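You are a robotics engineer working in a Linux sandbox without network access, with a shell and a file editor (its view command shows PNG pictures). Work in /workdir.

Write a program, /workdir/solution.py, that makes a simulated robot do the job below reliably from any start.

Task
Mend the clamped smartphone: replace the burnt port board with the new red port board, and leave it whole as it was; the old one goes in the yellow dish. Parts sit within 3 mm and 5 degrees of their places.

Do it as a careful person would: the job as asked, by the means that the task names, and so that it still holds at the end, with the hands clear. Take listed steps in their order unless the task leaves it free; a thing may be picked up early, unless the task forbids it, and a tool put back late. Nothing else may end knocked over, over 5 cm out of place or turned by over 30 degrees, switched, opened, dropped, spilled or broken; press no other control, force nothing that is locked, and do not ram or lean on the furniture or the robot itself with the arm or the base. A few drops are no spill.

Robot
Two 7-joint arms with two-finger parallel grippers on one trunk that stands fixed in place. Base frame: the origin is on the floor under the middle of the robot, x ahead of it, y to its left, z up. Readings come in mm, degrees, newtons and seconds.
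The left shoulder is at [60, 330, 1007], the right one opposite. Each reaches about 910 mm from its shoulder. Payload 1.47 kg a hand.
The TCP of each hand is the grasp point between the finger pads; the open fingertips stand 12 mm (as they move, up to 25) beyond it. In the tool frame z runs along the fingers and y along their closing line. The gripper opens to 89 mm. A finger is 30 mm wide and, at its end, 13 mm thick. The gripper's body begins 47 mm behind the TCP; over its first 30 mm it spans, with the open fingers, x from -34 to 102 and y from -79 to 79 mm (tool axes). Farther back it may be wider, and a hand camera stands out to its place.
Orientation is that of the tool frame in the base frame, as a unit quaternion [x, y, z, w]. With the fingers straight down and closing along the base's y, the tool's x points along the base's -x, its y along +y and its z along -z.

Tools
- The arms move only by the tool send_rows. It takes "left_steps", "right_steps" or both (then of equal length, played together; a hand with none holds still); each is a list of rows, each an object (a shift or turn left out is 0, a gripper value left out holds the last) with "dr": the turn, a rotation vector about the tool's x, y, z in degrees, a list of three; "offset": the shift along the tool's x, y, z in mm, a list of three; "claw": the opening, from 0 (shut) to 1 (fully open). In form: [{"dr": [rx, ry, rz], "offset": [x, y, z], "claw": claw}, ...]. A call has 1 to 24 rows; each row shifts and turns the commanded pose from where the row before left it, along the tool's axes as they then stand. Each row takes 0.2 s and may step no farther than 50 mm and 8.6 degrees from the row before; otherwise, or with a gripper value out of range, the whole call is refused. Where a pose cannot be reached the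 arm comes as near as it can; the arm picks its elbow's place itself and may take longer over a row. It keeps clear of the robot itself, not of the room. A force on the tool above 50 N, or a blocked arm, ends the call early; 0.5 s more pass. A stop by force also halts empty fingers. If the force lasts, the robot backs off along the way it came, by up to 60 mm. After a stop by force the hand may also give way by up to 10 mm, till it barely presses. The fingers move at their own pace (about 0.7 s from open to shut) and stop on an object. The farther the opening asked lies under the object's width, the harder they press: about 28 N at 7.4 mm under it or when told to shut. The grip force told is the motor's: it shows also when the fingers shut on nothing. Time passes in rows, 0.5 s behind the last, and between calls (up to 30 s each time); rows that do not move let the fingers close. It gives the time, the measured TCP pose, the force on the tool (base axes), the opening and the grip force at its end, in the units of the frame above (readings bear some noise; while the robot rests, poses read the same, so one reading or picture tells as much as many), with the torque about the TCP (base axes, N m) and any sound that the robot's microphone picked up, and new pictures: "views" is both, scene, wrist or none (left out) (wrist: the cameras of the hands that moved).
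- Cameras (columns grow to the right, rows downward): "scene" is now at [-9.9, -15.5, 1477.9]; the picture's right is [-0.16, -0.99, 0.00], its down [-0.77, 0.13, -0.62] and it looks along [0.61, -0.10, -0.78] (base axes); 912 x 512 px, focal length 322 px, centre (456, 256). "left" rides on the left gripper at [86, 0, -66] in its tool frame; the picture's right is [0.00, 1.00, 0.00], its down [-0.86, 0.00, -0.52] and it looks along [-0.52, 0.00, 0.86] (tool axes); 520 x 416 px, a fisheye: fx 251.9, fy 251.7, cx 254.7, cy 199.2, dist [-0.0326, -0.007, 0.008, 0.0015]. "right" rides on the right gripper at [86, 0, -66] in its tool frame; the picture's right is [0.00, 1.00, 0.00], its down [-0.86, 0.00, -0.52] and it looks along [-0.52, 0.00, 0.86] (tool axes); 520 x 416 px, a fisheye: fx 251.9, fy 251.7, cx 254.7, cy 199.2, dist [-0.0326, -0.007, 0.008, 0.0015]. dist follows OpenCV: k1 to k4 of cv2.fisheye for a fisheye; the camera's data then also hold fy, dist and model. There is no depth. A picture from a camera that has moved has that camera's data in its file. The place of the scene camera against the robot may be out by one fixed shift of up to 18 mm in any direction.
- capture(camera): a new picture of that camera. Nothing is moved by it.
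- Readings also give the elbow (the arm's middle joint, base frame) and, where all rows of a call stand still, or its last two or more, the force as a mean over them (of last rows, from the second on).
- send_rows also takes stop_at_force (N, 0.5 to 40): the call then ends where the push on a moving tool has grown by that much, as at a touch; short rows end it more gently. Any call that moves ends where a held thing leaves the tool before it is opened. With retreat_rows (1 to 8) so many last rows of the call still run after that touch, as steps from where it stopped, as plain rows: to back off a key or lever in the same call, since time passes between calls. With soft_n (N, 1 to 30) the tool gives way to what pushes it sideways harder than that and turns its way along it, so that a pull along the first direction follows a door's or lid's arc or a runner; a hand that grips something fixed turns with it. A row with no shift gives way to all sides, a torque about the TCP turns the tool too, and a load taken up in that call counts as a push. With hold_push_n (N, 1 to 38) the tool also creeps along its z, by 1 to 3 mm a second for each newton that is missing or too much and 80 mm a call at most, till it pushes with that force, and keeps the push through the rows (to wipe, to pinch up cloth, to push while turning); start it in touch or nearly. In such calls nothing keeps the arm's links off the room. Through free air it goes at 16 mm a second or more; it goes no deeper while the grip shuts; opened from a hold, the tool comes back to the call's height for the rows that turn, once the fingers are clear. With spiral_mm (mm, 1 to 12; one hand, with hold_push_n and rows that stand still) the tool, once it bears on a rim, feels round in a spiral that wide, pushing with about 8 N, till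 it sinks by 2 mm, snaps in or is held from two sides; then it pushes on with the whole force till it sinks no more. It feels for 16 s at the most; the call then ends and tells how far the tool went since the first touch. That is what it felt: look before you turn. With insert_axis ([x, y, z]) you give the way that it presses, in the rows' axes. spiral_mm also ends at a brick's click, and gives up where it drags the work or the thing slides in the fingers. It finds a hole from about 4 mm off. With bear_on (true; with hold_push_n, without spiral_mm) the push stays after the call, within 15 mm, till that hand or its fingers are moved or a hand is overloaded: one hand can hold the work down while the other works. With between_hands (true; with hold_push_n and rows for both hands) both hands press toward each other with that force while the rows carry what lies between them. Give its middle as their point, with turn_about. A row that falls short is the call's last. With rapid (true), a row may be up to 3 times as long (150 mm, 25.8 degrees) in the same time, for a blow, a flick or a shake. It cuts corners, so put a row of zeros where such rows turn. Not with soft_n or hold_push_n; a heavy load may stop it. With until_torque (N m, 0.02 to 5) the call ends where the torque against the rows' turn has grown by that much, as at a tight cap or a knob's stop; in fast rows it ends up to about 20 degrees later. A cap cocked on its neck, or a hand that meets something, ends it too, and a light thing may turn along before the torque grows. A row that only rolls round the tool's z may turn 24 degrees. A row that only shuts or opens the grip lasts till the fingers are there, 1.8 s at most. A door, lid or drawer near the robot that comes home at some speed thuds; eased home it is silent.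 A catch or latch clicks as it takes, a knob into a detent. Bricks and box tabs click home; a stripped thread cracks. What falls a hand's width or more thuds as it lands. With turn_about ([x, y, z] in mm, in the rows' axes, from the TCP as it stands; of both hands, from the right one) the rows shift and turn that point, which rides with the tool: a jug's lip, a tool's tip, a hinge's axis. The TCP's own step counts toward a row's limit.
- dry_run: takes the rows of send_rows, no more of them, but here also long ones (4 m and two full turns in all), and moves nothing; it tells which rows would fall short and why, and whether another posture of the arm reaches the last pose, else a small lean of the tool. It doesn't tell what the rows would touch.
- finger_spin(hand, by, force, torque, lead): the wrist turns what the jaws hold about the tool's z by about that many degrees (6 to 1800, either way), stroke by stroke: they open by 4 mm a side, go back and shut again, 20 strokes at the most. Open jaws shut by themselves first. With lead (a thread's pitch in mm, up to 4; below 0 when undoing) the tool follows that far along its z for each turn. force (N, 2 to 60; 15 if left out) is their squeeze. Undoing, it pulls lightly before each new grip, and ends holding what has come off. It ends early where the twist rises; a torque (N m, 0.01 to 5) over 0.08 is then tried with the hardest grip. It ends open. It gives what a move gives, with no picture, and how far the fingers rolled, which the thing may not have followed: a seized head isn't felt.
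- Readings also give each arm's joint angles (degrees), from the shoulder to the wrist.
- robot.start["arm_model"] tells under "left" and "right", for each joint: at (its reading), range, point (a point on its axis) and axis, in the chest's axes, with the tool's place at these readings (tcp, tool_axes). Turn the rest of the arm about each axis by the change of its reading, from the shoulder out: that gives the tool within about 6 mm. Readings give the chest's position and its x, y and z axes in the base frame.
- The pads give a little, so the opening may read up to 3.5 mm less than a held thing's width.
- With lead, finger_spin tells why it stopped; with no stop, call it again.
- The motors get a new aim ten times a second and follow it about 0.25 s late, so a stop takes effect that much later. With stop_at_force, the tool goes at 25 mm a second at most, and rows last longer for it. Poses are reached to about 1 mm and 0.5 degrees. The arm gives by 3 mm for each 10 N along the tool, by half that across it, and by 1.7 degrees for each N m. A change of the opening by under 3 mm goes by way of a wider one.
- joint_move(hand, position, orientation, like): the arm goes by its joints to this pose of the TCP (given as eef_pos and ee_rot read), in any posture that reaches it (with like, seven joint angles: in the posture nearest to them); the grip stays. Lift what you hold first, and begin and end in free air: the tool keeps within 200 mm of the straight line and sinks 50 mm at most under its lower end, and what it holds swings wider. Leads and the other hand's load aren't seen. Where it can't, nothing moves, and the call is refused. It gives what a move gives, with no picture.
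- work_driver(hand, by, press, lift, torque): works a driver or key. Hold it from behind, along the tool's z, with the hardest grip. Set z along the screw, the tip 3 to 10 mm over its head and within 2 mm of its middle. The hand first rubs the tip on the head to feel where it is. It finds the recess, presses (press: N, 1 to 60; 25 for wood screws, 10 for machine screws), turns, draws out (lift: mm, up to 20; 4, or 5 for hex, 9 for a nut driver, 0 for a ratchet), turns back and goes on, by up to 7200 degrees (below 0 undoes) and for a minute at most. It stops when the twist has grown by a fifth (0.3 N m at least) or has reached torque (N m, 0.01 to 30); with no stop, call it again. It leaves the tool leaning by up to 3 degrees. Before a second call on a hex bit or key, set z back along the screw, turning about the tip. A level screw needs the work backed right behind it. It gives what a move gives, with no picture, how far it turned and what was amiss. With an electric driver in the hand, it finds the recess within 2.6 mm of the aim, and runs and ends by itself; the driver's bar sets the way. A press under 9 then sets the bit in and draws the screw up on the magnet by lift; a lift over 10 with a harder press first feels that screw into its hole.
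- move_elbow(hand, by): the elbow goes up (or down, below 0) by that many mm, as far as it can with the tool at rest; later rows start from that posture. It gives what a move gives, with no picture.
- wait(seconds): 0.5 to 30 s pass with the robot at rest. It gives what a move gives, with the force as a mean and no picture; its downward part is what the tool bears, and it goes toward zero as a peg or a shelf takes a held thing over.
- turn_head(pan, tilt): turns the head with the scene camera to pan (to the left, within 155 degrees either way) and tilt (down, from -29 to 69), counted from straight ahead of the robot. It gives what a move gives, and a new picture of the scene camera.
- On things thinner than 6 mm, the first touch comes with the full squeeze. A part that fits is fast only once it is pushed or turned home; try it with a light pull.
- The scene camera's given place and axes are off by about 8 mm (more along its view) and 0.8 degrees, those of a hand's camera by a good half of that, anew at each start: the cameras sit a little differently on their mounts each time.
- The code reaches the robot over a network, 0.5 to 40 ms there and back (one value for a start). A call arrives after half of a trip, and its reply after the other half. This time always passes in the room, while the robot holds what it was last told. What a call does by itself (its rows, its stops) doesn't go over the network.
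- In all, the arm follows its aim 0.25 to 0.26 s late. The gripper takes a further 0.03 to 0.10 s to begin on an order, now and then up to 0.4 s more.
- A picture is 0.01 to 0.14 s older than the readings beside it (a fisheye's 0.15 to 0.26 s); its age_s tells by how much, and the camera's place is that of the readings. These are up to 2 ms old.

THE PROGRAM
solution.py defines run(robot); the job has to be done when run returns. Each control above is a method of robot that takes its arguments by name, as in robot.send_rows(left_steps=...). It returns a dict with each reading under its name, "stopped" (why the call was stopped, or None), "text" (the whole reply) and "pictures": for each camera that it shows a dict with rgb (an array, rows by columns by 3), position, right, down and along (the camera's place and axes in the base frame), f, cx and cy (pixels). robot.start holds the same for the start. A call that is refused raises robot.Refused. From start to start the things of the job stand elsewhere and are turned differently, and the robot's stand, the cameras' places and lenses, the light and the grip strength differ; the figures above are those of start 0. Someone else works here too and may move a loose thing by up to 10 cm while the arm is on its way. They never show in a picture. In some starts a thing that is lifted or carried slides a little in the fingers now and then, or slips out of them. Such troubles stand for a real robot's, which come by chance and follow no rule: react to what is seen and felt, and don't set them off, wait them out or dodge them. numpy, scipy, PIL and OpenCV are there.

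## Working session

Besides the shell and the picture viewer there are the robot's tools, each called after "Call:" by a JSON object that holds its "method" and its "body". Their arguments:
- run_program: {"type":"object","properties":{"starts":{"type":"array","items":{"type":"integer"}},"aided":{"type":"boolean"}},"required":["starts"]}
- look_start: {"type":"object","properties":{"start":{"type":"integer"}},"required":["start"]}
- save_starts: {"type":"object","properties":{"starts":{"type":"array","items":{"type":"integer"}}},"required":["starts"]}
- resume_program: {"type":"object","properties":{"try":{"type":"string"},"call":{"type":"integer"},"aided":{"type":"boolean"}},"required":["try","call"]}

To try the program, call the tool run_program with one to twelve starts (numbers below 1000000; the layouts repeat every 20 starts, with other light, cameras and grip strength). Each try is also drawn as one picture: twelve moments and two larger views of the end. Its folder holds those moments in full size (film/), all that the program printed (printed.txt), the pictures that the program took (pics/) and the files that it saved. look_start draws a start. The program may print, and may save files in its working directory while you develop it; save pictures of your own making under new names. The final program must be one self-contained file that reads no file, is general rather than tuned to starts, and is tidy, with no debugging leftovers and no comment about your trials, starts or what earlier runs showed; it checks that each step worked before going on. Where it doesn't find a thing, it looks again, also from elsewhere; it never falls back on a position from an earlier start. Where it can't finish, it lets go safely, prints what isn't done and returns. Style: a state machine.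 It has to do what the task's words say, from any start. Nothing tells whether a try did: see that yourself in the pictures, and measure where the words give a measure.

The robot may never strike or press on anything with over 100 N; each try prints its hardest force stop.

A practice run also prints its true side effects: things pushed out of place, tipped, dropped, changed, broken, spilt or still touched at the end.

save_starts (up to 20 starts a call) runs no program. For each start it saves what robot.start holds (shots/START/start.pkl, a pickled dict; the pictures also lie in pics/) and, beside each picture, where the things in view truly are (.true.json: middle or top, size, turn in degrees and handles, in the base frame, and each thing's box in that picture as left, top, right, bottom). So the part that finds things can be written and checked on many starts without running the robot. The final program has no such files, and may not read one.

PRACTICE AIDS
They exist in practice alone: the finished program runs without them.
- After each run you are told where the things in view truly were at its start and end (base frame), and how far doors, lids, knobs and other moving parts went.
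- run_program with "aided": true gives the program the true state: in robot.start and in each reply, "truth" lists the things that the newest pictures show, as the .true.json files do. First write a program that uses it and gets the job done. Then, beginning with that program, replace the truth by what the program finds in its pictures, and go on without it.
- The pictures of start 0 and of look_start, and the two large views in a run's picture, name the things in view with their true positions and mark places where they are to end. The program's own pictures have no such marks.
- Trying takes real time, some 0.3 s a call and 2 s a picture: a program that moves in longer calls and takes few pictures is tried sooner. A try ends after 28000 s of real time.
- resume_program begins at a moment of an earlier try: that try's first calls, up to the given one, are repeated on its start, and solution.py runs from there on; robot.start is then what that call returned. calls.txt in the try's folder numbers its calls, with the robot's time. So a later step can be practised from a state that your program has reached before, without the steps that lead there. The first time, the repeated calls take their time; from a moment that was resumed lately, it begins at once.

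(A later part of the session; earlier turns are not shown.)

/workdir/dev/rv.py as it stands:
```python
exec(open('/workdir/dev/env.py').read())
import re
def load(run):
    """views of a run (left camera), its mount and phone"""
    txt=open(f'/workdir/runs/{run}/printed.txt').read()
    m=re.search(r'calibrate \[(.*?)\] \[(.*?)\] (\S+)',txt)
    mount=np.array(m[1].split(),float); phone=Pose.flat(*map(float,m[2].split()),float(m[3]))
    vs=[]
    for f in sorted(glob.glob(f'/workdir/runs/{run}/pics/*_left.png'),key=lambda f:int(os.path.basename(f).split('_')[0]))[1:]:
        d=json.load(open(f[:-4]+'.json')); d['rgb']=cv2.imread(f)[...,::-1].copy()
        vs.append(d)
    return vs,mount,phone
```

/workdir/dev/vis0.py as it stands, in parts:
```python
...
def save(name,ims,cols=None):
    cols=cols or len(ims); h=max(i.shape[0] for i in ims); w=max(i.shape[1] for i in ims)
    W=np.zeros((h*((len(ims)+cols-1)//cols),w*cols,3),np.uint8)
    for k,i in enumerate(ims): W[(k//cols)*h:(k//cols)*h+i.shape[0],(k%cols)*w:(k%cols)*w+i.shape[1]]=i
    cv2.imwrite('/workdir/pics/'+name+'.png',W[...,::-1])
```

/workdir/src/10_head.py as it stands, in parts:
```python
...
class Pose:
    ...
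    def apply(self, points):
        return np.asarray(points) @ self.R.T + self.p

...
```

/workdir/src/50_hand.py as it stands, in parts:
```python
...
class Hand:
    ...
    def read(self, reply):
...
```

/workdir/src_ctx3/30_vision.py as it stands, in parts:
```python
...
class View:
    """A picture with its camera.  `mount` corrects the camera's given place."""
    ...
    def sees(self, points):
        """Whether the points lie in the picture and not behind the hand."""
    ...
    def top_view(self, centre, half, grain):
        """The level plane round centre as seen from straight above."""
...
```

```bash
cd /workdir; for r in runs/025* runs/026* runs/027* runs/029*; do echo "== $r"; grep -B2 -A3 'GRIP burnt port board -> DISC' $r/printed.txt | grep -v 'heard\|TRUE\|fit ' | cut -c1-130 | head -8 | grep 'close\|STOP\|INJECT\|left the'; grep -A12 'GRIP burnt port board -> DISC' $r/printed.txt | grep -m1 'STOP\|INJECT\|DISCARD burnt' | cut -c1-60,150-190; done 2>&1 | grep -v '^$' | head -90; grep -c 'held thing left' runs/029*/printed.txt
```

```text
== runs/025_start0
[162]    close 15.0 w 16.4 gf 4.8 tip 0.84 fz 2.5 
[165]    STOP stopped in row 8 (left hand): the held thing left the tool; the commanded pose is now the measured one f [-0.8 -0.8 
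[165]    STOP stopped in row 8 (left hand): the held thing l
== runs/025_start2
[168]    close 15.0 w 16.3 gf 4.7 tip 0.94 fz 2.7 
[180] DISCARD burnt port board -> FIND (233.5,-16.1,4.0;10.5
== runs/025_start3
== runs/026_start2
[176]    close 15.0 w 16.4 gf 4.4 tip 0.94 fz 2.0 
[188] DISCARD burnt port board -> FIND (235.0,-16.8,4.0;10.3
== runs/027_start1
[170] DISCARD burnt port board -> FIND (235.2,-13.4,4.0;17.8
== runs/027_start17
[240]    close 13.63644344812262 w 16.5 gf 7.5 tip -0.35 fz 2.4 ['pop']
[243]    STOP stopped in row 11 (left hand): the held thing left the tool; the commanded pose is now the measured one f [ 0.2  0.4
The burnt port board left the fingers.
[264]    close 13.63644344812262 w 16.7 gf 7.5 tip -0.45 fz 2.4 ['pop']
[209] DISCARD burnt port board -> PARK (-0.5,-49.1,23.4;-0.2
== runs/027_start19
[172]    close 15.0 w 16.2 gf 4.7 tip 0.64 fz 2.4 ['pop']
[175]    STOP stopped in row 7 (left hand): the held thing left the tool; the commanded pose is now the measured one f [ 0.1 -1.  
The burnt port board left the fingers.
[196]    close 12.5 w 16.7 gf 10.5 tip -0.66 fz 2.3 ['pop']
[175]    STOP stopped in row 7 (left hand): the held thing l
== runs/027_start4
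== runs/027_start5
[233]    close 12.5 w 17.2 gf 11.0 tip -1.47 fz -0.5 ['pop']
[194] DISCARD burnt port board -> FIND (169.8,-24.7,4.0;5.0)
== runs/027_start6
[161]    close 15.0 w 16.5 gf 4.6 tip 0.63 fz 2.1 ['pop']
[173] DISCARD burnt port board -> FIND (234.7,-15.8,4.0;6.8)
== runs/029_start1
== runs/029_start17
[525]    close 15.0 w 16.4 gf 2.8 tip 0.74 fz 2.7
[528]    STOP stopped in row 7 (left hand): the held thing left the tool; the commanded pose is now the measured one f [ 0.3 -0.1 
[528]    INJECT drop at (86.9,8.3,36.9;-0.3 t0.1)
[1056]    close 13.787606943539615 w 16.3 gf 7.5 tip -0.26 fz 1.7
[528]    STOP stopped in row 7 (left hand): the held thing l
== runs/029_start18
[727]    close 15.0 w 16.4 gf 5.3 tip 1.04 fz 3.2
[730]    STOP stopped in row 6 (left hand): the held thing left the tool; the commanded pose is now the measured one f [-0.8 -0.2 
[730]    INJECT drop at (76.2,3.3,36.2;0.1 t0.2)
[907]    close 13.99587103634828 w 16.4 gf 8.2 tip 0.14 fz 2.0
[730]    STOP stopped in row 6 (left hand): the held thing l
== runs/029_start5
[1390]    close 14.60112910918864 w 16.4 gf 4.1 tip -0.17 fz 2.8
[1393]    INJECT drop at (21.8,-47.8,36.6;-0.2)
The burnt port board left the fingers.
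[1416]    close 13.8639575756033 w 16.6 gf 5.4 tip -0.26 fz 3.0
[1393]    INJECT drop at (21.8,-47.8,36.6;-0.2)
== runs/029_start7
[522]    close 15.0 w 16.5 gf 4.4 tip 0.83 fz 1.8
[525]    INJECT drop at (45.4,-60.3,37.0;-0.3)
The burnt port board left the fingers.
[589]    close 13.995870826085566 w 16.5 gf 6.6 tip 0.13 fz 1.9
[525]    INJECT drop at (45.4,-60.3,37.0;-0.3)
== runs/029_start9
runs/029_start1/printed.txt:0
runs/029_start17/printed.txt:3
runs/029_start18/printed.txt:1
runs/029_start5/printed.txt:0
runs/029_start7/printed.txt:0
runs/029_start9/printed.txt:0
```

```bash
cd /workdir; grep -H 'TRUE.* 1[0-9][0-9]$' runs/*/printed.txt | head; grep -A8 'TRUE.* 1[0-9][0-9]$' runs/027_start19/printed.txt runs/027_start17/printed.txt | cut -c1-170 | head -30
```

```text
runs/027_start19/printed.txt:[413]       TRUE red port board [-96.  49.   2.] -45 180
runs/029_start17/printed.txt:[1177]       TRUE red port board [88.  8.  3.] 2 171
runs/027_start19/printed.txt:[413]       TRUE red port board [-96.  49.   2.] -45 180
runs/027_start19/printed.txt-The burnt port board left the fingers.
runs/027_start19/printed.txt-[418]    fit sight_dish DISH 1 3 (234.4,-15.0,0.0;180.0) s0.97 v1.00 pic 68
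runs/027_start19/printed.txt-[422]    fit inspect OLD_BOARD 1 4 (-36.5,35.6,49.8;-7.1) s0.19 v1.00 pic 69
runs/027_start19/printed.txt-[422]    candidates []
runs/027_start19/printed.txt-[426]    candidates ['(65.4,-46.5,-7.8;-10.8)']
runs/027_start19/printed.txt-[431]    fit inspect OLD_BOARD 1 4 (70.2,-44.0,15.9;-11.3) s0.37 v1.00 pic 71
runs/027_start19/printed.txt-[431]    candidates ['(58.5,-41.2,9.8;-11.1)', '(32.4,-36.3,18.7;169.3)', '(67.1,-60.1,8.4;75.4)']
runs/027_start19/printed.txt-[431]    fit inspect OLD_BOARD 1 4 (58.5,-41.2,9.8;-11.1) s0.79 v1.00 pic 71
```

```bash
cd /workdir; grep -B14 -A6 'TRUE.* 171$' runs/029_start17/printed.txt | cut -c1-150; cat > dev/m9.py <<'E'
exec(open('/workdir/dev/rv.py').read())
ims=[]
for run,c,rng in (('027_start19',(-96,49,2),range(66,80)),('029_start17',(88,8,3),range(125,175))):
    vs,mount,phone=load(run)
    best=[]
    for i in rng:
        if i>=len(vs): break
        v=View(vs[i],89,mount); p=phone.apply(np.array(c,float))
        if v.sees(p[None])[0]: best.append((np.linalg.norm(v.camera.p-p),i,v))
    for d,i,v in sorted(best,key=lambda b:b[0])[:3]:
        im,_,_=v.top_view(phone.apply(np.array(c,float)),45,0.25); ims.append(im[::-1]); print(run,i,d)
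save('a',ims,3)
E
python3 dev/m9.py
```

```text
[1149] FIND red port board -> GRIP (84.2,-13.8,2.6;-8.3 t4.7)  open 5 q [24. 24.]
[1153]    fit grip NEW_BOARD 1 3 (82.4,-13.6,2.5;-7.6 t4.7) s0.52 v1.00 pic 139
[1153] GRIP red port board -> FIND (84.2,-13.8,2.6;-8.3 t4.7)  open 5 
[1156]    fit inspect NEW_BOARD 1 4 (84.1,-13.5,2.3;-7.3) s0.84 v1.00 pic 140
[1158]    fit inspect NEW_BOARD 2 4 (83.8,-13.5,0.5;-7.3) s0.69 v1.00 pic 141
[1158]    fit inspect NEW_BOARD 2 6 (84.3,-13.5,3.6;-7.0 t9.2) s0.81 v1.00 pic 141
[1158] FIND red port board -> DRAG (84.3,-13.5,3.6;-7.0 t9.2)  open 5 q [24. 24.]
[1158]    way [ 0. 32.  0.]
[1165]    unfold [3.2, -0.4, 29.0, 113.6, 0.2, 66.6, -102.9]
[1171]    feel drag 2.0 True tips [ 83.94 -14.02   7.  ] part  w 0.0
[1175]       TRUE red port board [85.  1. 12.] -1 94
[1175]    dragged tips [83.78 17.58  3.2 ] f [-0.8  0.4  0.1]
[1176]       TRUE red port board [85.  1. 12.] 0 99
[1176] DRAG red port board -> FIND (84.3,18.5,0.0;-7.0)  open 5 
[1177]       TRUE red port board [88.  8.  3.] 2 171
[1185]    unfold [14.4, -0.2, 18.0, 113.3, -0.1, 67.0, -102.5]
[1189]    fit inspect NEW_BOARD 1 4 (84.3,18.5,0.0;-7.0) s0.00 v0.00 pic 142
[1189]    candidates [] pic 142
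[1197]    unfold [3.5, -0.3, 28.7, 113.3, 0.3, 67.1, -102.9]
[1200]    candidates [] pic 143
[1207]    unfold [4.7, -0.3, 27.5, 113.3, 0.3, 66.9, -103.0]
027_start19 76 128.32627241700723
027_start19 78 133.7039395169512
027_start19 74 134.49036236268626
029_start17 125 119.3251569954919
029_start17 140 123.90222796518448
029_start17 135 124.23328894634278
```

View /workdir/pics/a.png

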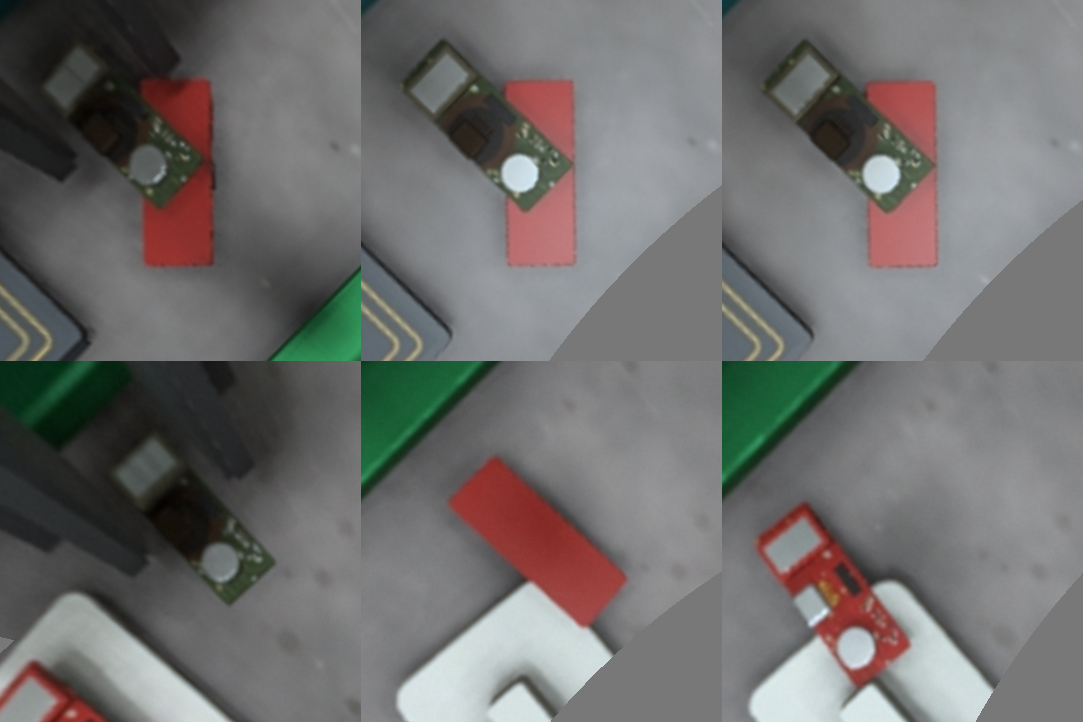

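```bash
cd /workdir; ls; wc -l src/*; cat dev/mk.sh; cat src/10_head.py src/20_shapes.py
```

```text
__pycache__
dev
pics
runs
shots
solution.py
src
src_ctx3
start0
   88 src/10_head.py
  135 src/20_shapes.py
  166 src/30_vision.py
   76 src/35_spot.py
  150 src/50_hand.py
  135 src/52_bench.py
  182 src/55_scout.py
  316 src/60_job.py
 1248 total
#!/bin/bash
cd /workdir; cat src/[1-6]*.py "$@" > solution.py; python3 -m py_compile solution.py
"""Replace the burnt port board of the clamped smartphone with the red one.

The left hand takes off the back shell, the aerial frame, the battery and the
speaker, parks them beside the clamp, swaps the boards and builds the phone up
again.  Every part is measured in its seat before it is taken out, and is
brought back to that measure.  Lengths are in mm, angles in degrees, forces in N.
"""
import re
from dataclasses import dataclass, replace
from enum import Enum, auto

import cv2
import numpy as np
from scipy.ndimage import gaussian_filter1d
from scipy.optimize import least_squares
from scipy.spatial.transform import Rotation

UP = np.array([0.0, 0.0, 1.0])


# ---------------------------------------------------------------- geometry

def turned(degrees):
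    """Rotation matrix of a rotation vector in degrees."""
    return Rotation.from_rotvec(np.radians(degrees)).as_matrix()


def wrap(degrees):
    return (degrees + 180.0) % 360.0 - 180.0


def grid(width, length):
    """Points that cover a level rectangle round the origin."""
    x, y = np.meshgrid(*(np.linspace(-side / 2, side / 2, int(side / 6) + 2) for side in (width, length)))
    return np.stack([x.ravel(), y.ravel(), np.zeros(x.size)], axis=-1)


class Pose:
    """A rigid placement: position p and axes R."""

    def __init__(self, p, R=None):
        self.p = np.array(p, float)
        self.R = np.eye(3) if R is None else np.array(R, float)

    @staticmethod
    def flat(x, y, z, yaw=0.0):
        return Pose([x, y, z], turned(yaw * UP))

    def __matmul__(self, other):
        return Pose(self.p + self.R @ other.p, self.R @ other.R)

    def inverse(self):
        return Pose(-self.R.T @ self.p, self.R.T)

    def apply(self, points):
        return np.asarray(points) @ self.R.T + self.p

    def shifted(self, by):
        return Pose(self.p + by, self.R)

    def at_height(self, z):
        return Pose([self.p[0], self.p[1], z], self.R)

    def nudged(self, change):
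        """Shifted and turned by six numbers along its own axes."""
        return self @ Pose(change[:3], turned(change[3:6]))

    def change_to(self, other):
        """The six numbers that nudge this pose onto the other."""
        step = self.inverse() @ other
        return np.r_[step.p, np.degrees(Rotation.from_matrix(step.R).as_rotvec())]

    def is_near(self, other, distance, angle=360.0):
        """Whether the two poses agree as seen from above."""
        return np.hypot(*(self.p - other.p)[:2]) < distance and abs(wrap(self.yaw - other.yaw)) < angle

    def levelled(self):
        return Pose.flat(*self.p, self.yaw)

    @property
    def yaw(self):
        return float(np.degrees(np.arctan2(self.R[1, 0], self.R[0, 0])))

    @property
    def tilt(self):
        return float(np.degrees(np.arccos(np.clip(abs(self.R[2, 2]), 0.0, 1.0))))


# ---------------------------------------------------------------- how the things look

@dataclass
class Patch:
    """A rounded rectangle of one colour, z above the foot of its thing.

    `beside` is the colour round it (None: whatever lies behind).  A patch with
    a `foot` has a wall down to that height.  A `line` is drawn as an outline.
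    `trust` weighs its edges in a fit; with 0 it only serves to spot the thing.
    """
    x: float
    y: float
    z: float
    width: float
    length: float
    radius: float
    colour: tuple
    beside: tuple = None
    foot: float = None
    line: bool = False
    trust: float = 1.0

    def distance(self, x, y):
        """Signed distance from the border, negative inside."""
        dx = np.abs(x - self.x) - self.width / 2 + self.radius
        dy = np.abs(y - self.y) - self.length / 2 + self.radius
        return (np.hypot(np.maximum(dx, 0), np.maximum(dy, 0))
                + np.minimum(np.maximum(dx, dy), 0) - self.radius)

    def border(self):
        """Points along the border and their outward normals."""
        spacing = np.clip((self.width + self.length) / 24, 1.0, 4.0)
        half = np.array([self.width, self.length]) / 2
        points, normals = [], []
        for side in range(4):
            normal = np.round(turned(90 * side * UP)[:2, 0])
            along = np.array([-normal[1], normal[0]])
            run = np.abs(along) @ half - max(self.radius, 1.0)
            count = int(2 * run / spacing + 0.5)
            for s in (np.arange(count) + 0.5) / max(count, 1) * 2 - 1:
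                points.append(normal * half + along * run * s)
                normals.append(normal)
            count = int(self.radius * np.pi / 2 / spacing + 0.5) if self.radius > 1.5 else 0
            for a in (np.arange(count) + 0.5) / max(count, 1) * np.pi / 2:
                radial = normal * np.cos(a) + along * np.sin(a)
                points.append((normal + along) * (half - self.radius) + radial * self.radius)
                normals.append(radial)
        return np.array(points) + [self.x, self.y], np.array(normals)


class Shape:
    """A thing seen from above: patches, the later ones lying over the earlier."""

    def __init__(self, *patches):
        self.patches = patches
        rows = []
        for index, patch in enumerate(patches):
            if not patch.trust:
                continue
            step = np.zeros(3)
            if patch.beside is not None:
                step = np.subtract(patch.beside, patch.colour).astype(float)
                step /= np.linalg.norm(step)
            foot = patch.z if patch.foot is None else patch.foot
            covers = [other for other in patches[index + 1:] if other.z > patch.z and not other.line]
            for point, normal in zip(*patch.border()):
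                if all(cover.distance(*point) > 1.0 for cover in covers):
                    rows.append([*point, patch.z, *normal, 0, *step, foot, patch.line, patch.trust, index])
        rows = np.array(rows)
        self.points, self.normals, self.steps = rows[:, 0:3], rows[:, 3:6], rows[:, 6:9]
        self.feet, self.lines, self.trust, self.owner = rows[:, 9], rows[:, 10] > 0, rows[:, 11], rows[:, 12]
        self.top = float(np.average(self.points[:, 2], weights=self.trust))
        self.radius = max(np.hypot(abs(p.x) + p.width / 2, abs(p.y) + p.length / 2) for p in patches)

    def paint(self, yaw, grain, margin):
        """A top view on the bench, turned by yaw, and the mask of the thing with a margin."""
        ticks = np.arange(-int((self.radius + margin) / grain) - 1, int((self.radius + margin) / grain) + 2) * grain
        grid = np.stack([*np.meshgrid(ticks, ticks), np.zeros((len(ticks),) * 2)], -1) @ turned(yaw * UP)
        picture = np.full(grid.shape, BENCH, np.float32)
        mask = np.zeros(grid.shape[:2], bool)
        for patch in self.patches:
            distance = patch.distance(grid[..., 0], grid[..., 1])
            mask |= distance < margin
            share = np.clip(0.5 - (np.abs(distance) - 0.5 if patch.line else distance) / grain, 0, 1)[..., None]
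            picture += (share * (np.array(patch.colour) - picture)).astype(np.float32)
        return picture, mask


BENCH = (120, 120, 120)
GREEN, TEAL, RED, OLIVE = (45, 140, 70), (52, 130, 135), (150, 52, 44), (70, 77, 54)
BLACK, CHARCOAL, SLATE, STEEL = (40, 40, 42), (62, 64, 66), (82, 88, 96), (185, 190, 192)
GOLD, FOIL, MINT, YELLOW = (200, 165, 90), (190, 195, 195), (55, 160, 92), (200, 175, 65)

CLAMP = Shape(
    Patch(0, 0, 8.5, 96.0, 172.0, 6.0, GREEN, (140, 110, 125), foot=0.0, trust=0.5),
    *(Patch(x, y, 10.85, 6.8, 6.8, 3.4, STEEL, GREEN) for x in (-39.1, 39.1) for y in (-77.1, 77.1)))
SHELL = Shape(
    Patch(0, 0, 8.1, 59.6, 125.2, 8.0, TEAL, foot=0.0, trust=0.7),
    Patch(-15.1, 45.0, 8.5, 15.1, 24.5, 7.0, BLACK, TEAL),
    Patch(-15.1, 38.5, 9.0, 3.6, 3.6, 1.8, (215, 210, 170), BLACK))
AERIAL = Shape(
    Patch(0, 0, 5.7, 53.2, 34.5, 3.0, SLATE, foot=0.0, trust=0.2),
    Patch(-15.1, 8.0, 5.7, 10.8, 11.0, 0.0, BLACK, trust=0.0),
    Patch(8.95, 0, 6.15, 26.3, 21.9, 3.0, GOLD, SLATE, line=True),
    Patch(8.95, 0, 6.15, 18.5, 13.9, 3.0, GOLD, SLATE, line=True))
BATTERY = Shape(
    Patch(0, 0, 4.9, 45.6, 57.8, 1.6, FOIL, BLACK),
    Patch(-11.0, 17.5, 4.9, 15.0, 4.5, 0.0, BENCH, trust=0.0),
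    Patch(10.5, -22.0, 4.9, 14.0, 4.5, 0.0, BENCH, trust=0.0),
    Patch(0, -30.7, 5.4, 16.0, 9.6, 0.0, MINT))
SPEAKER = Shape(
    Patch(0, 0, 4.5, 53.0, 21.3, 3.0, CHARCOAL, foot=0.0, trust=0.2),
    Patch(-13.4, -0.1, 4.95, 18.8, 12.0, 2.0, (150, 152, 152), CHARCOAL),
    Patch(12.9, -4.65, 5.05, 20.4, 4.75, 0.0, GOLD, CHARCOAL))
DISH = Shape(
    Patch(0, 0, 22.0, 100.0, 85.0, 8.0, YELLOW, (150, 150, 170), foot=0.0),
    Patch(0, 0, 4.0, 90.0, 74.0, 6.0, YELLOW, trust=0.0))


def port_board(colour, socket):
    return Shape(
        Patch(0, 0, 1.0, 46.0, 17.0, 1.0, colour, trust=0.0),
        Patch(0, -5.0, 3.2, 8.0, 6.5, 0.0, socket, trust=0.0),
        Patch(0.3, 5.3, 2.0, 9.0, 3.0, 0.0, BLACK, trust=0.0),
        Patch(-14.55, 0, 3.25, 8.15, 13.1, 0.0, STEEL, colour),
        Patch(15.05, -2.0, 3.15, 9.0, 9.0, 4.5, STEEL, colour))


NEW_BOARD, OLD_BOARD = port_board(RED, STEEL), port_board(OLIVE, BLACK)
SHELL_HEIGHT, DECK_HEIGHT = 22.6, 23.4
CLOSED_PHONE = Shape(*CLAMP.patches, *(
    replace(patch, z=patch.z + SHELL_HEIGHT, foot=None if patch.foot is None else SHELL_HEIGHT - 1.0)
    for patch in SHELL.patches))
```

```bash
cd /workdir; cat src/30_vision.py src/35_spot.py
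```

```text
# ---------------------------------------------------------------- seeing

FINGER_HALF_WIDTH, FINGER_THICKNESS = 15.0, 13.0
CAMERA_ON_TOOL = Pose([86.0, 0.0, -66.0], turned([0.0, -31.23, 0.0]) @ turned(90 * UP))
FLAT, LIFTED, FREE = (0, 1, 5), (0, 1, 2, 5), (0, 1, 2, 3, 4, 5)


def tip_reach(opening):
    """How far the fingertips stand beyond the TCP at this opening."""
    return float(np.interp(opening, [0, 10, 20, 30, 40, 50, 60, 70, 80, 89],
                           [24.7, 25.2, 25.3, 25.1, 24.3, 23.0, 21.3, 18.9, 15.8, 12.3]))


class View:
    """A picture with its camera.  `mount` corrects the camera's given place."""

    def __init__(self, picture, opening=None, mount=np.zeros(6)):
        self.data = picture
        self.rgb = picture["rgb"].astype(np.float32)
        axes = np.array([picture["right"], picture["down"], picture["along"]]).T
        self.given = Pose(picture["position"], Rotation.from_matrix(axes).as_matrix())
        self.tool = self.given @ CAMERA_ON_TOOL.inverse()
        self.opening = opening
        self.camera = self.given.nudged(mount)
        brightest = self.rgb.max(axis=-1)
        dull = self.rgb[(np.ptp(self.rgb, axis=-1) < 0.35 * (brightest + 1)) & (brightest > 50)]
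        self.balance = (np.array(BENCH) / np.median(dull, axis=0)).astype(np.float32)

    def project(self, points, camera=None):
        camera = camera or self.camera
        local = (points - camera.p) @ camera.R
        data = self.data
        if data.get("model") == "fisheye":
            radius = np.maximum(np.hypot(local[..., 0], local[..., 1]), 1e-9)
            angle = np.arctan2(radius, local[..., 2])
            scale = angle * np.polyval([*data["dist"][::-1], 1.0], angle ** 2) / radius
        else:
            scale = 1 / np.maximum(local[..., 2], 1e-3)
        return local[..., :2] * scale[..., None] * [data["f"], data.get("fy", data["f"])] + [data["cx"], data["cy"]]

    def sees(self, points):
        """Whether the points lie in the picture and not behind the hand."""
        pixels = self.project(points)
        rows, columns = self.rgb.shape[:2]
        seen = np.all((pixels > 4) & (pixels < [columns - 5, rows - 5]), axis=-1)
        if self.opening is None:
            return seen
        seen &= (np.linalg.norm(pixels - [self.data["cx"], self.data["cy"]], axis=-1) < 0.49 * columns)
        seen &= pixels[..., 1] < 0.82 * rows
        eye = self.tool.inverse().apply(self.camera.p)
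        ray = self.tool.inverse().apply(points) - eye
        for x in (FINGER_HALF_WIDTH, 0.0, -FINGER_HALF_WIDTH):
            share = (x - eye[0]) / np.minimum(ray[..., 0], -1e-6)
            aside = np.abs(eye[1] + share * ray[..., 1]) - self.opening / 2
            above = tip_reach(self.opening) + 1.5 - eye[2] - share * ray[..., 2]
            seen &= ~((share < 1.02) & (above > 0) & (aside > -1.5) & (aside < FINGER_THICKNESS + 0.6 * above))
        return seen

    def colours(self, points):
        """The colours at a grid of points, scaled so that the bench is mid grey."""
        pixels = self.project(points).astype(np.float32)
        return cv2.remap(self.rgb, pixels[..., 0], pixels[..., 1], cv2.INTER_CUBIC).clip(0) * self.balance

    def top_view(self, centre, half, grain):
        """The level plane round centre as seen from straight above."""
        ticks = np.arange(-int(half / grain), int(half / grain) + 1) * grain
        points = np.stack([*np.meshgrid(ticks, ticks), np.zeros((len(ticks),) * 2)], -1) + centre
        picture, seen = self.colours(points), self.sees(points)
        picture[~seen] = BENCH
        return picture, seen, points


@dataclass
class Edges:
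    """Border points of a shape, and where one view shows them."""
    view: View
    points: np.ndarray
    pixels: np.ndarray
    across: np.ndarray
    trust: np.ndarray
    owner: np.ndarray
    sought: float

    def misses(self, pose, camera=None):
        """How many pixels each point lies beside its edge if the thing has this pose."""
        return np.sum((self.view.project(pose.apply(self.points), camera) - self.pixels) * self.across, axis=1)


def find_edges(view, shape, pose, reach):
    """Look for each border point of the shape along its normal, up to reach away."""
    points, normals = shape.points.copy(), shape.normals @ pose.R.T
    wall_shows = np.sum((view.camera.p - pose.apply(points)) * normals, axis=1) > 0
    points[wall_shows, 2] = shape.feet[wall_shows]
    world = pose.apply(points)
    seen = view.sees(world)
    if not seen.any():
        return Edges(view, points[:0], np.zeros((0, 2)), np.zeros((0, 2)), np.zeros(0), np.zeros(0), 0.0)
    points, world, normals = points[seen], world[seen], normals[seen]
    steps, lines, trust = shape.steps[seen], shape.lines[seen], shape.trust[seen]

    pixels = view.project(world)
    along = view.project(world + 0.1 * np.cross(pose.R[:, 2], normals)) - pixels
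    along /= np.linalg.norm(along, axis=1, keepdims=True)
    across = along[:, ::-1] * [1, -1]
    per_mm = np.sum((view.project(world + 0.1 * normals) - pixels) * across, axis=1) * 10
    across *= np.sign(per_mm)[:, None]
    span = np.maximum(reach * np.abs(per_mm), 1.5)
    offsets = np.arange(-np.ceil(span.max()) - 3, np.ceil(span.max()) + 3.1, 0.25)
    profile = 0
    for slide in (-1.0, 0.0, 1.0):
        at = ((pixels + slide * along)[:, None] + offsets[:, None] * across[:, None]).astype(np.float32)
        profile = profile + cv2.remap(view.rgb, at[..., 0], at[..., 1], cv2.INTER_CUBIC) / 3

    slope = gaussian_filter1d(profile, 2.5, axis=1, order=1) * 4
    ridge = gaussian_filter1d(profile, 3.5, axis=1, order=2) * 16
    response = np.where(steps.any(axis=1)[:, None], np.einsum("nkc,nc->nk", slope, steps), np.linalg.norm(slope, axis=2))
    response = np.where(lines[:, None], np.einsum("nkc,nc->nk", ridge, steps), response)
    response /= profile.mean(axis=(1, 2))[:, None] + 20
    peak = (response > np.roll(response, 1, 1)) & (response >= np.roll(response, -1, 1))
    nearness = 1 - 0.6 * (offsets / span[:, None]) ** 2
    merit = np.where(peak & (np.abs(offsets) <= span[:, None]), response * nearness, 0)
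    best = np.clip(merit.argmax(axis=1), 1, len(offsets) - 2)
    before, top, after = (response[np.arange(len(best)), best + k] for k in (-1, 0, 1))
    found = (merit.max(axis=1) > 0) & (top > 0.035)
    offset = offsets[best] + 0.125 * (before - after) / np.minimum(before - 2 * top + after, -1e-9)
    return Edges(view, points[found], (pixels + offset[:, None] * across)[found], across[found],
                 trust[found], shape.owner[seen][found], float(trust.sum()))


@dataclass
class Fit:
    """A pose, the share of the sought edges that agree with it, and the share that was in view."""
    pose: Pose
    support: float
    in_view: float


def fit(views, shape, pose, free=FLAT, reaches=(3.0, 2.0, 1.2, 0.8)):
    """Move the pose, in the free ones of its six directions, until the shape lies on the pictures' edges."""
    def moved(values):
        change = np.zeros(6)
        change[list(free)] = values
        return pose.nudged(change)

    for reach in reaches:
        sets = [find_edges(view, shape, pose, reach) for view in views]
        if sum(len(edges.points) for edges in sets) < 12:
            return Fit(pose, 0.0, 0.0)
        trust = np.concatenate([edges.trust for edges in sets])
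        weights, values = trust, np.zeros(len(free))

        def misses(values):
            return np.concatenate([edges.misses(moved(values)) for edges in sets])

        miss = misses(values)
        slopes = np.stack([(misses(0.01 * unit) - miss) / 0.01 for unit in np.eye(len(free))], axis=1)
        for scale in np.geomspace(2 * reach, 0.4 * reach, 6):
            weights = trust / (1 + ((miss + slopes @ values) / scale) ** 2)
            normal = slopes.T @ (weights[:, None] * slopes) + 0.02 * np.eye(len(free))
            values = -np.linalg.solve(normal, slopes.T @ (weights * miss))
        miss = misses(values)
        pose = moved(values)
    sought = sum(edges.sought for edges in sets)
    return Fit(pose, float(trust[np.abs(miss) < 0.7].sum() / sought), sought / shape.trust.sum() / len(views))


def spot(view, shape, centre, half, grain, yaws=range(0, 360, 10), count=4):
    """The likeliest (score, pose) of a thing that stands within half of centre, by its colours."""
    margin = 1.5 * grain
    picture, _, points = view.top_view(centre + shape.top * UP, half + shape.radius + margin + 2 * grain, grain)
    picture = np.log(picture + 25)
    level, power = picture.sum(-1), (picture ** 2).sum(-1)
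    best, best_yaw = -1.0, 0.0
    for yaw in yaws:
        pattern, mask = shape.paint(yaw, grain, margin)
        pattern = np.log(pattern + 25)
        pattern = (pattern - pattern[mask].mean()) * mask[..., None]
        area = mask.astype(np.float32)
        variance = (cv2.matchTemplate(power, area, cv2.TM_CCORR)
                    - cv2.matchTemplate(level, area, cv2.TM_CCORR) ** 2 / (3 * area.sum()))
        score = 2 * cv2.matchTemplate(picture, pattern, cv2.TM_CCORR) / (variance + (pattern ** 2).sum())
        best_yaw = np.where(score > best, yaw, best_yaw)
        best = np.maximum(score, best)
    border = (len(picture) - len(best)) // 2
    peaks = np.argwhere(best == cv2.dilate(best, np.ones((5, 5), np.uint8)))
    peaks = sorted(map(tuple, peaks), key=lambda peak: -best[peak])[:count]
    return [(float(best[r, c]), Pose.flat(*points[r + border, c + border, :2], centre[2], best_yaw[r, c]))
            for r, c in peaks]


def hue(colours):
    """Colours without their brightness."""
    level = np.log(np.asarray(colours) + 25.0)
    return level - level.mean(axis=-1, keepdims=True)


def colour_miss(view, shape, pose):
    """How far the worst of the shape's patches is from its colour, if the thing has this pose."""
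    worst = 0.0
    for index, patch in enumerate(shape.patches):
        x, y = np.meshgrid(patch.x + np.linspace(-0.4, 0.4, 9) * patch.width,
                           patch.y + np.linspace(-0.35, 0.35, 9) * patch.length)
        points = pose.apply(np.stack([x, y, np.full_like(x, patch.z)], -1))
        shown = view.sees(points)
        for other in shape.patches[index + 1:]:
            shown &= other.distance(x, y) > 1.0
        if not patch.line and patch.width * patch.length > 60 and shown.sum() > 10:
            misses = np.linalg.norm(hue(view.colours(points)) - hue(patch.colour), axis=-1)
            worst = max(worst, float(np.median(misses[shown])))
    return worst


def calibrate(views, poses, height):
    """The hand camera's mount and the phone's pose that explain all views of the closed phone.

    `poses` are the phone's rough poses as each view shows it, `height` is the bench's.
    Also gives the share of edges that agree.
    """
    mount = np.zeros(6)
    phone = Pose.flat(*np.mean([pose.p[:2] for pose in poses], axis=0), height, poses[0].yaw)
    for reach in (1.5, 1.5, 1.0):
        sets = [find_edges(view, CLOSED_PHONE, pose, reach) for view, pose in zip(views, poses)]
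        trust = np.concatenate([edges.trust for edges in sets])

        def placed(values):
            return phone.nudged([*values[6:8], 0, 0, 0, values[8]])

        def misses(values):
            return np.concatenate([edges.misses(placed(values), edges.view.given.nudged(values[:6])) for edges in sets])

        values = np.r_[mount, np.zeros(3)]
        for loss in ("soft_l1", "cauchy"):
            values = least_squares(lambda v: np.r_[misses(v) * np.sqrt(trust), v[:3] / 20, v[3:6] / 2],
                                   values, loss=loss, f_scale=0.4).x
        support = trust[np.abs(misses(values)) < 1.0].sum() / sum(edges.sought for edges in sets)
        mount, phone = values[:6], placed(values)
        poses = [phone] * len(views)
        for view in views:
            view.camera = view.given.nudged(mount)
    return mount, phone, float(support)
```

```bash
cd /workdir; cat src/50_hand.py src/52_bench.py
```

```text
# ---------------------------------------------------------------- moving

FULL_OPENING = 89.0
FINGERS_DOWN = Pose([0, 0, 0], turned([180.0, 0, 0]))
SHOULDER = np.array([60.0, 330.0, 1007.0])
WRIST_BEHIND, WRIST_INWARD, WRIST_REACH = 247.0, 76.0, 622.0
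EASY_POSTURE, EASY_HEADING = [60, 20, -35, 100, 15, 75, -115], 225.0


def pointing_down(point, heading):
    """The tool at the point with its fingers down and its x along the heading."""
    return Pose.flat(*point, heading) @ FINGERS_DOWN


def within_reach(pose):
    """The pose, leaned outward about the fingertips as far as the left arm needs to get there."""
    outward = (pose.p - SHOULDER) * [1, 1, 0]
    outward /= np.linalg.norm(outward)
    tips = pose.apply([0, 0, 25.0])
    for angle in range(0, 56):
        lean = turned(angle * np.cross(outward, UP))
        leaned = Pose(tips + lean @ (pose.p - tips), lean @ pose.R)
        wrist = leaned.apply([0, 0, -WRIST_BEHIND]) - WRIST_INWARD * lean @ outward
        if np.linalg.norm(wrist - SHOULDER) <= WRIST_REACH:
            break
    return leaned


def between(start, end, pace):
    """Poses along the straight way to end, at most pace mm and 8 degrees apart."""
    turn = start.change_to(end)[3:]
    count = int(np.ceil(max(np.linalg.norm(end.p - start.p) / pace, np.linalg.norm(turn) / 8.0, 1.0)))
    return [Pose(start.p + (end.p - start.p) * k / count, start.R @ turned(turn * k / count))
            for k in range(1, count + 1)]


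class Hand:
    """One arm with its gripper and camera.  `aim` is the commanded pose, `pose` the measured one."""

    def __init__(self, robot, side):
        self.robot, self.side = robot, side
        self.mount = np.zeros(6)
        self.last_sound, self.open_catches = None, 0
        self.read(robot.start)
        self.aim, self.free_moves = self.pose, 1

    def read(self, reply):
        def value(name):
            return reply[f"{self.side}_{name}"]

        self.reply = reply
        self.pose = Pose(value("eef_pos"), Rotation.from_quat(value("ee_rot")).as_matrix())
        self.force, self.joints = np.array(value("ft_force")), value("joint angles")
        self.opening, self.squeeze = value("grip_width"), value("grasp_force")
        for line in reply["text"].splitlines():
            for sound in re.findall(r"\b(?:pop|snap)\b", line) if line.startswith("heard") else []:
                self.last_sound = sound
                self.open_catches += 1 if sound == "pop" else -1

    def send(self, rows, **options):
        self.read(self.robot.send_rows(**{f"{self.side}_steps": rows}, **options))

    @property
    def tips(self):
        return self.pose.apply([0, 0, tip_reach(self.opening)])

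    def move(self, *poses, opening=None, pace=40.0, **options):
        """Go through the poses.  False if the arm was stopped on the way."""
        rows, aims = [], [self.aim]
        for pose in poses:
            for station in between(aims[-1], pose, pace):
                change = np.round(aims[-1].change_to(station), 1)
                rows.append({"offset": change[:3].tolist(), "dr": change[3:].tolist()})
                aims.append(aims[-1].nudged(change))
        if opening is not None:
            rows[0]["claw"] = min(opening / FULL_OPENING, 1.0)
        for first in range(0, len(rows), 24):
            self.send(rows[first:first + 24], **options)
            if self.reply["stopped"]:
                nearest = min(aims, key=lambda aim: np.linalg.norm(aim.change_to(self.pose)))
                slight = np.linalg.norm(nearest.change_to(self.pose)[3:]) < 1.0
                self.aim, self.free_moves = Pose(self.pose.p, nearest.R if slight else self.pose.R), 0
                return False
        self.aim = aims[-1]
        if np.linalg.norm(self.force) < 2.5:
            self.follow(np.linalg.norm(aims[-1].p - aims[0].p) > 2.0)
        return True

    def follow(self, moved):
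        """No reading tells the commanded pose: keep it close to the measured ones."""
        miss = self.aim.change_to(self.pose)
        if np.linalg.norm(miss[:3]) > 6.0 or np.linalg.norm(miss[3:]) > 2.0:
            self.aim, self.free_moves = self.pose, 1
        elif moved:
            self.free_moves += 1
            self.aim = self.aim.nudged(max(1.0 / self.free_moves, 0.15) * miss)

    def is_at(self, pose):
        return np.linalg.norm(self.pose.p - pose.p) < 6.0

    def shift(self, by, **options):
        return self.move(self.aim.shifted(by), **options)

    def feel(self, by, force=2.0, pace=1.0):
        """Shift slowly until the hand meets something.  False if it met nothing."""
        return not self.shift(by, pace=pace, stop_at_force=force)

    def drag(self, by, force=3.0):
        """Shift while bearing down on what lies under the fingertips."""
        self.shift(by, pace=2.0, hold_push_n=force)
        self.aim, self.free_moves = Pose(self.pose.p, self.aim.R), 0

    def settle(self, pose, sideways, height):
        """Correct the aim until the arm rests within these tolerances of the pose, or bears on something."""
        for _ in range(12):
            miss = pose.p - self.pose.p
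            if (np.hypot(*miss[:2]) <= sideways and abs(miss[2]) <= height) or self.force[2] > 2.5:
                return
            self.shift(0.7 * miss)

    def set_opening(self, opening):
        self.send([{"claw": min(opening / FULL_OPENING, 1.0)}])

    def way_to(self, pose, height):
        """Poses that lead up to the height, across and down to the pose, turning the way the wrist allows."""
        start, end = self.aim.at_height(max(self.aim.p[2], height)), pose.at_height(max(pose.p[2], height))
        roll = start.change_to(end)[5]
        limits = self.reply.get(f"{self.side} joints allow a turn about the tool's z of", [180, -180])
        if not min(limits) <= roll <= max(limits):
            roll -= 360 * np.sign(roll)
        halfway = Pose((start.p + end.p) / 2, start.R @ turned(roll / 2 * UP))
        way = [start, *([halfway] if abs(roll) > 150 else []), end, pose]
        return [b for a, b in zip([self.aim, *way], way) if np.linalg.norm(a.change_to(b)) > 0.2] or [pose]

    @property
    def is_twisted(self):
        return not 20.0 < self.joints[0] < 120.0

    def unfold(self, pose):
        """Go to a pose in free air by the joints, into a posture from which the whole bench is in reach."""
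        self.read(self.robot.joint_move(hand=self.side, position=pose.p.tolist(), like=EASY_POSTURE,
                                        orientation=Rotation.from_matrix(pose.R).as_quat().tolist()))
        self.aim, self.free_moves = self.pose, 1

    def look(self):
        """A picture of the hand's camera, taken at rest."""
        self.send([{}, {}], views="wrist")
        return View(self.reply["pictures"][self.side], self.opening, self.mount)


# ---------------------------------------------------------------- what stands where

PHONE_TOP = SHELL_HEIGHT + 8.1
CLAMP_SIZE, PHONE_SIZE, DISH_SIZE = (96, 172, 8.5), (61, 150, DECK_HEIGHT), (100, 85, 22)
PLATE_SIZE, POST_SIZE = (70, 50, 3.5), (38, 10, 12.0)
DISH_FLOOR = 4.0


class Stuck(Exception):
    """The job cannot go on."""


@dataclass(eq=False)
class Part:
    """A part of the phone and the way to hold it.

    `home` is its place along and over the clamp.  The hand holds it `width` wide at `hold_x`, with
    the tool's x turned by `heading` and the fingertips `tip_height` over its foot, or up to `leeway`
    lower.  It is free of its seat once it is `entry` above it.
    """
    name: str
    shape: Shape
    home: tuple
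    size: tuple
    width: float
    tip_height: float
    leeway: float = 0.5
    heading: float = -90.0
    hold_x: float = 0.0
    entry: float = 5.0
    pose: Pose = None
    seat: Pose = None

    @property
    def is_board(self):
        return self.shape in (OLD_BOARD, NEW_BOARD)

    def grip(self, pose):
        """The tool's pose that holds the part lying at this pose."""
        return pose @ pointing_down([self.hold_x, 0, self.tip_height + tip_reach(self.width)], self.heading)

    def finger_prints(self):
        """Points under the open fingers as they come down beside the part, in its own frame."""
        finger = grid(2 * FINGER_HALF_WIDTH, FINGER_THICKNESS)
        aside = np.array([0, (self.width + 7.0 + FINGER_THICKNESS) / 2, 0])
        return Pose.flat(self.hold_x, 0, 1.5, self.heading).apply(np.r_[finger - aside, finger + aside])


def outside(pose, size, points):
    """How far the points lie outside a level rectangle of that size, negative inside."""
    excess = np.abs(pose.levelled().inverse().apply(points)[..., :2]) - np.divide(size[:2], 2)
    return np.linalg.norm(np.maximum(excess, 0), axis=-1) + np.minimum(excess.max(axis=-1), 0)


class Bench:
    """The things on the bench, as far as they have been seen."""

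    def __init__(self, parts):
        self.parts = parts
        self.phone = self.dish = self.rest = None
        self.points = self.bare = None

    @property
    def height(self):
        return self.phone.p[2]

    def is_on_phone(self, pose):
        return pose.p[2] > self.height + DECK_HEIGHT - 3.0 and outside(self.phone, PHONE_SIZE, pose.p) < 0

    def is_in_dish(self, pose):
        return pose.p[2] < self.height + 16.0 and outside(self.dish, DISH_SIZE, pose.p) < -6.0

    def clearance(self, part, points):
        """How far each point is from the nearest other thing that stands higher than it."""
        things = [(self.phone, CLAMP_SIZE), (self.phone, PHONE_SIZE), (self.dish, DISH_SIZE),
                  (self.rest, PLATE_SIZE), (self.rest, POST_SIZE),
                  *((other.pose, other.size) for other in self.parts if other is not part)]
        return np.min([np.where(points[..., 2] < pose.p[2] + size[2], outside(pose, size, points), np.inf)
                       for pose, size in things if pose is not None], axis=0)

    def can_grip(self, part):
        """Whether the part lies level enough and leaves room for the fingers."""
        if self.is_on_phone(part.pose):
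            return part.pose.tilt < 12.0
        return part.pose.tilt < 6.0 and self.clearance(part, part.pose.apply(part.finger_prints())).min() > 0.5

    def way_out(self, part):
        """The short, straight way along which the part best slides to where it can be gripped."""
        lying = part.pose.levelled().at_height(self.height)
        body, fingers = lying.apply(grid(*part.size[:2])), lying.apply(part.finger_prints())
        best, best_cost = None, np.inf
        for angle in range(0, 360, 15):
            ways = np.arange(0.0, 140.0, 4.0)[:, None, None] * turned((self.phone.yaw + angle) * UP)[:, 0]
            depth = np.maximum(-self.clearance(part, body + ways), 0).mean(axis=1)
            free = self.clearance(part, np.r_[body, fingers] + ways).min(axis=1) > 6.0
            along = (lying.p + ways[:, 0] - self.phone.p) @ self.phone.R[:, 1]
            free &= np.abs(along) <= max(abs(along[0]), CLAMP_SIZE[1] / 2) + 1.0
            free[:4] = False
            count = free.argmax()
            cost = count + depth[:count].sum() + 50 * np.maximum(np.diff(depth[:count + 1]), 0).sum()
            if free.any() and cost < best_cost:
                best, best_cost = ways[count, 0], cost
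        if best is None:
            raise Stuck(f"there is no room to take hold of the {part.name}")
        return best

    def touch_point(self, part):
        """The place nearest to the middle of the part's top where the shut fingertips have room."""
        top = part.pose.apply([0, 0, part.size[2] - 0.5])
        places = top + grid(90.0, 90.0) / 3 @ self.phone.R.T
        tips = grid(2 * FINGER_THICKNESS, 2 * FINGER_HALF_WIDTH) @ self.phone.R.T
        cramp = np.maximum(1.5 - self.clearance(part, places[:, None] + tips).min(axis=1), 0)
        return places[(np.linalg.norm(places - top, axis=1) + 10 * cramp).argmin()]

    def free_spot(self, part, blocked):
        """The nearest place beside the clamp with room for the part and the fingers."""
        free = self.bare & (self.clearance(part, self.points) > 3.0)
        for spot in blocked:
            free &= outside(spot, (50, 50), self.points) > 0
        room = np.add(part.size[:2], 16.0) + 44.0 * np.abs(turned(part.heading * UP)[:2, 1])
        grain = np.linalg.norm(self.points[0, 1] - self.points[0, 0])
        kernel = np.ones(tuple((room[::-1] / grain).astype(int) | 1), np.uint8)
        places = self.points[cv2.erode(free.astype(np.uint8), kernel, borderValue=0) > 0]
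        if not len(places):
            raise Stuck(f"there is no room to lay down the {part.name}")
        wish = self.phone.apply([-212.0, 30.0, 0] if part.size[1] > 100 else [-110.0, part.home[0] * 1.5, 0])
        return Pose(places[np.linalg.norm(places - wish, axis=1).argmin()], self.phone.R)

    def way_round_rest(self, start, end):
        """A place beside the spare board's rest, by which nothing is carried over it."""
        sides = [self.rest.p + side * 65.0 * self.phone.R[:, 1] for side in (-1, 1)]
        sides = [side for side in sides if (side - self.phone.p) @ self.phone.R[:, 1] > -CLAMP_SIZE[1] / 2] or sides
        return min(sides, key=lambda side: np.linalg.norm(side - start) + np.linalg.norm(side - end))
```

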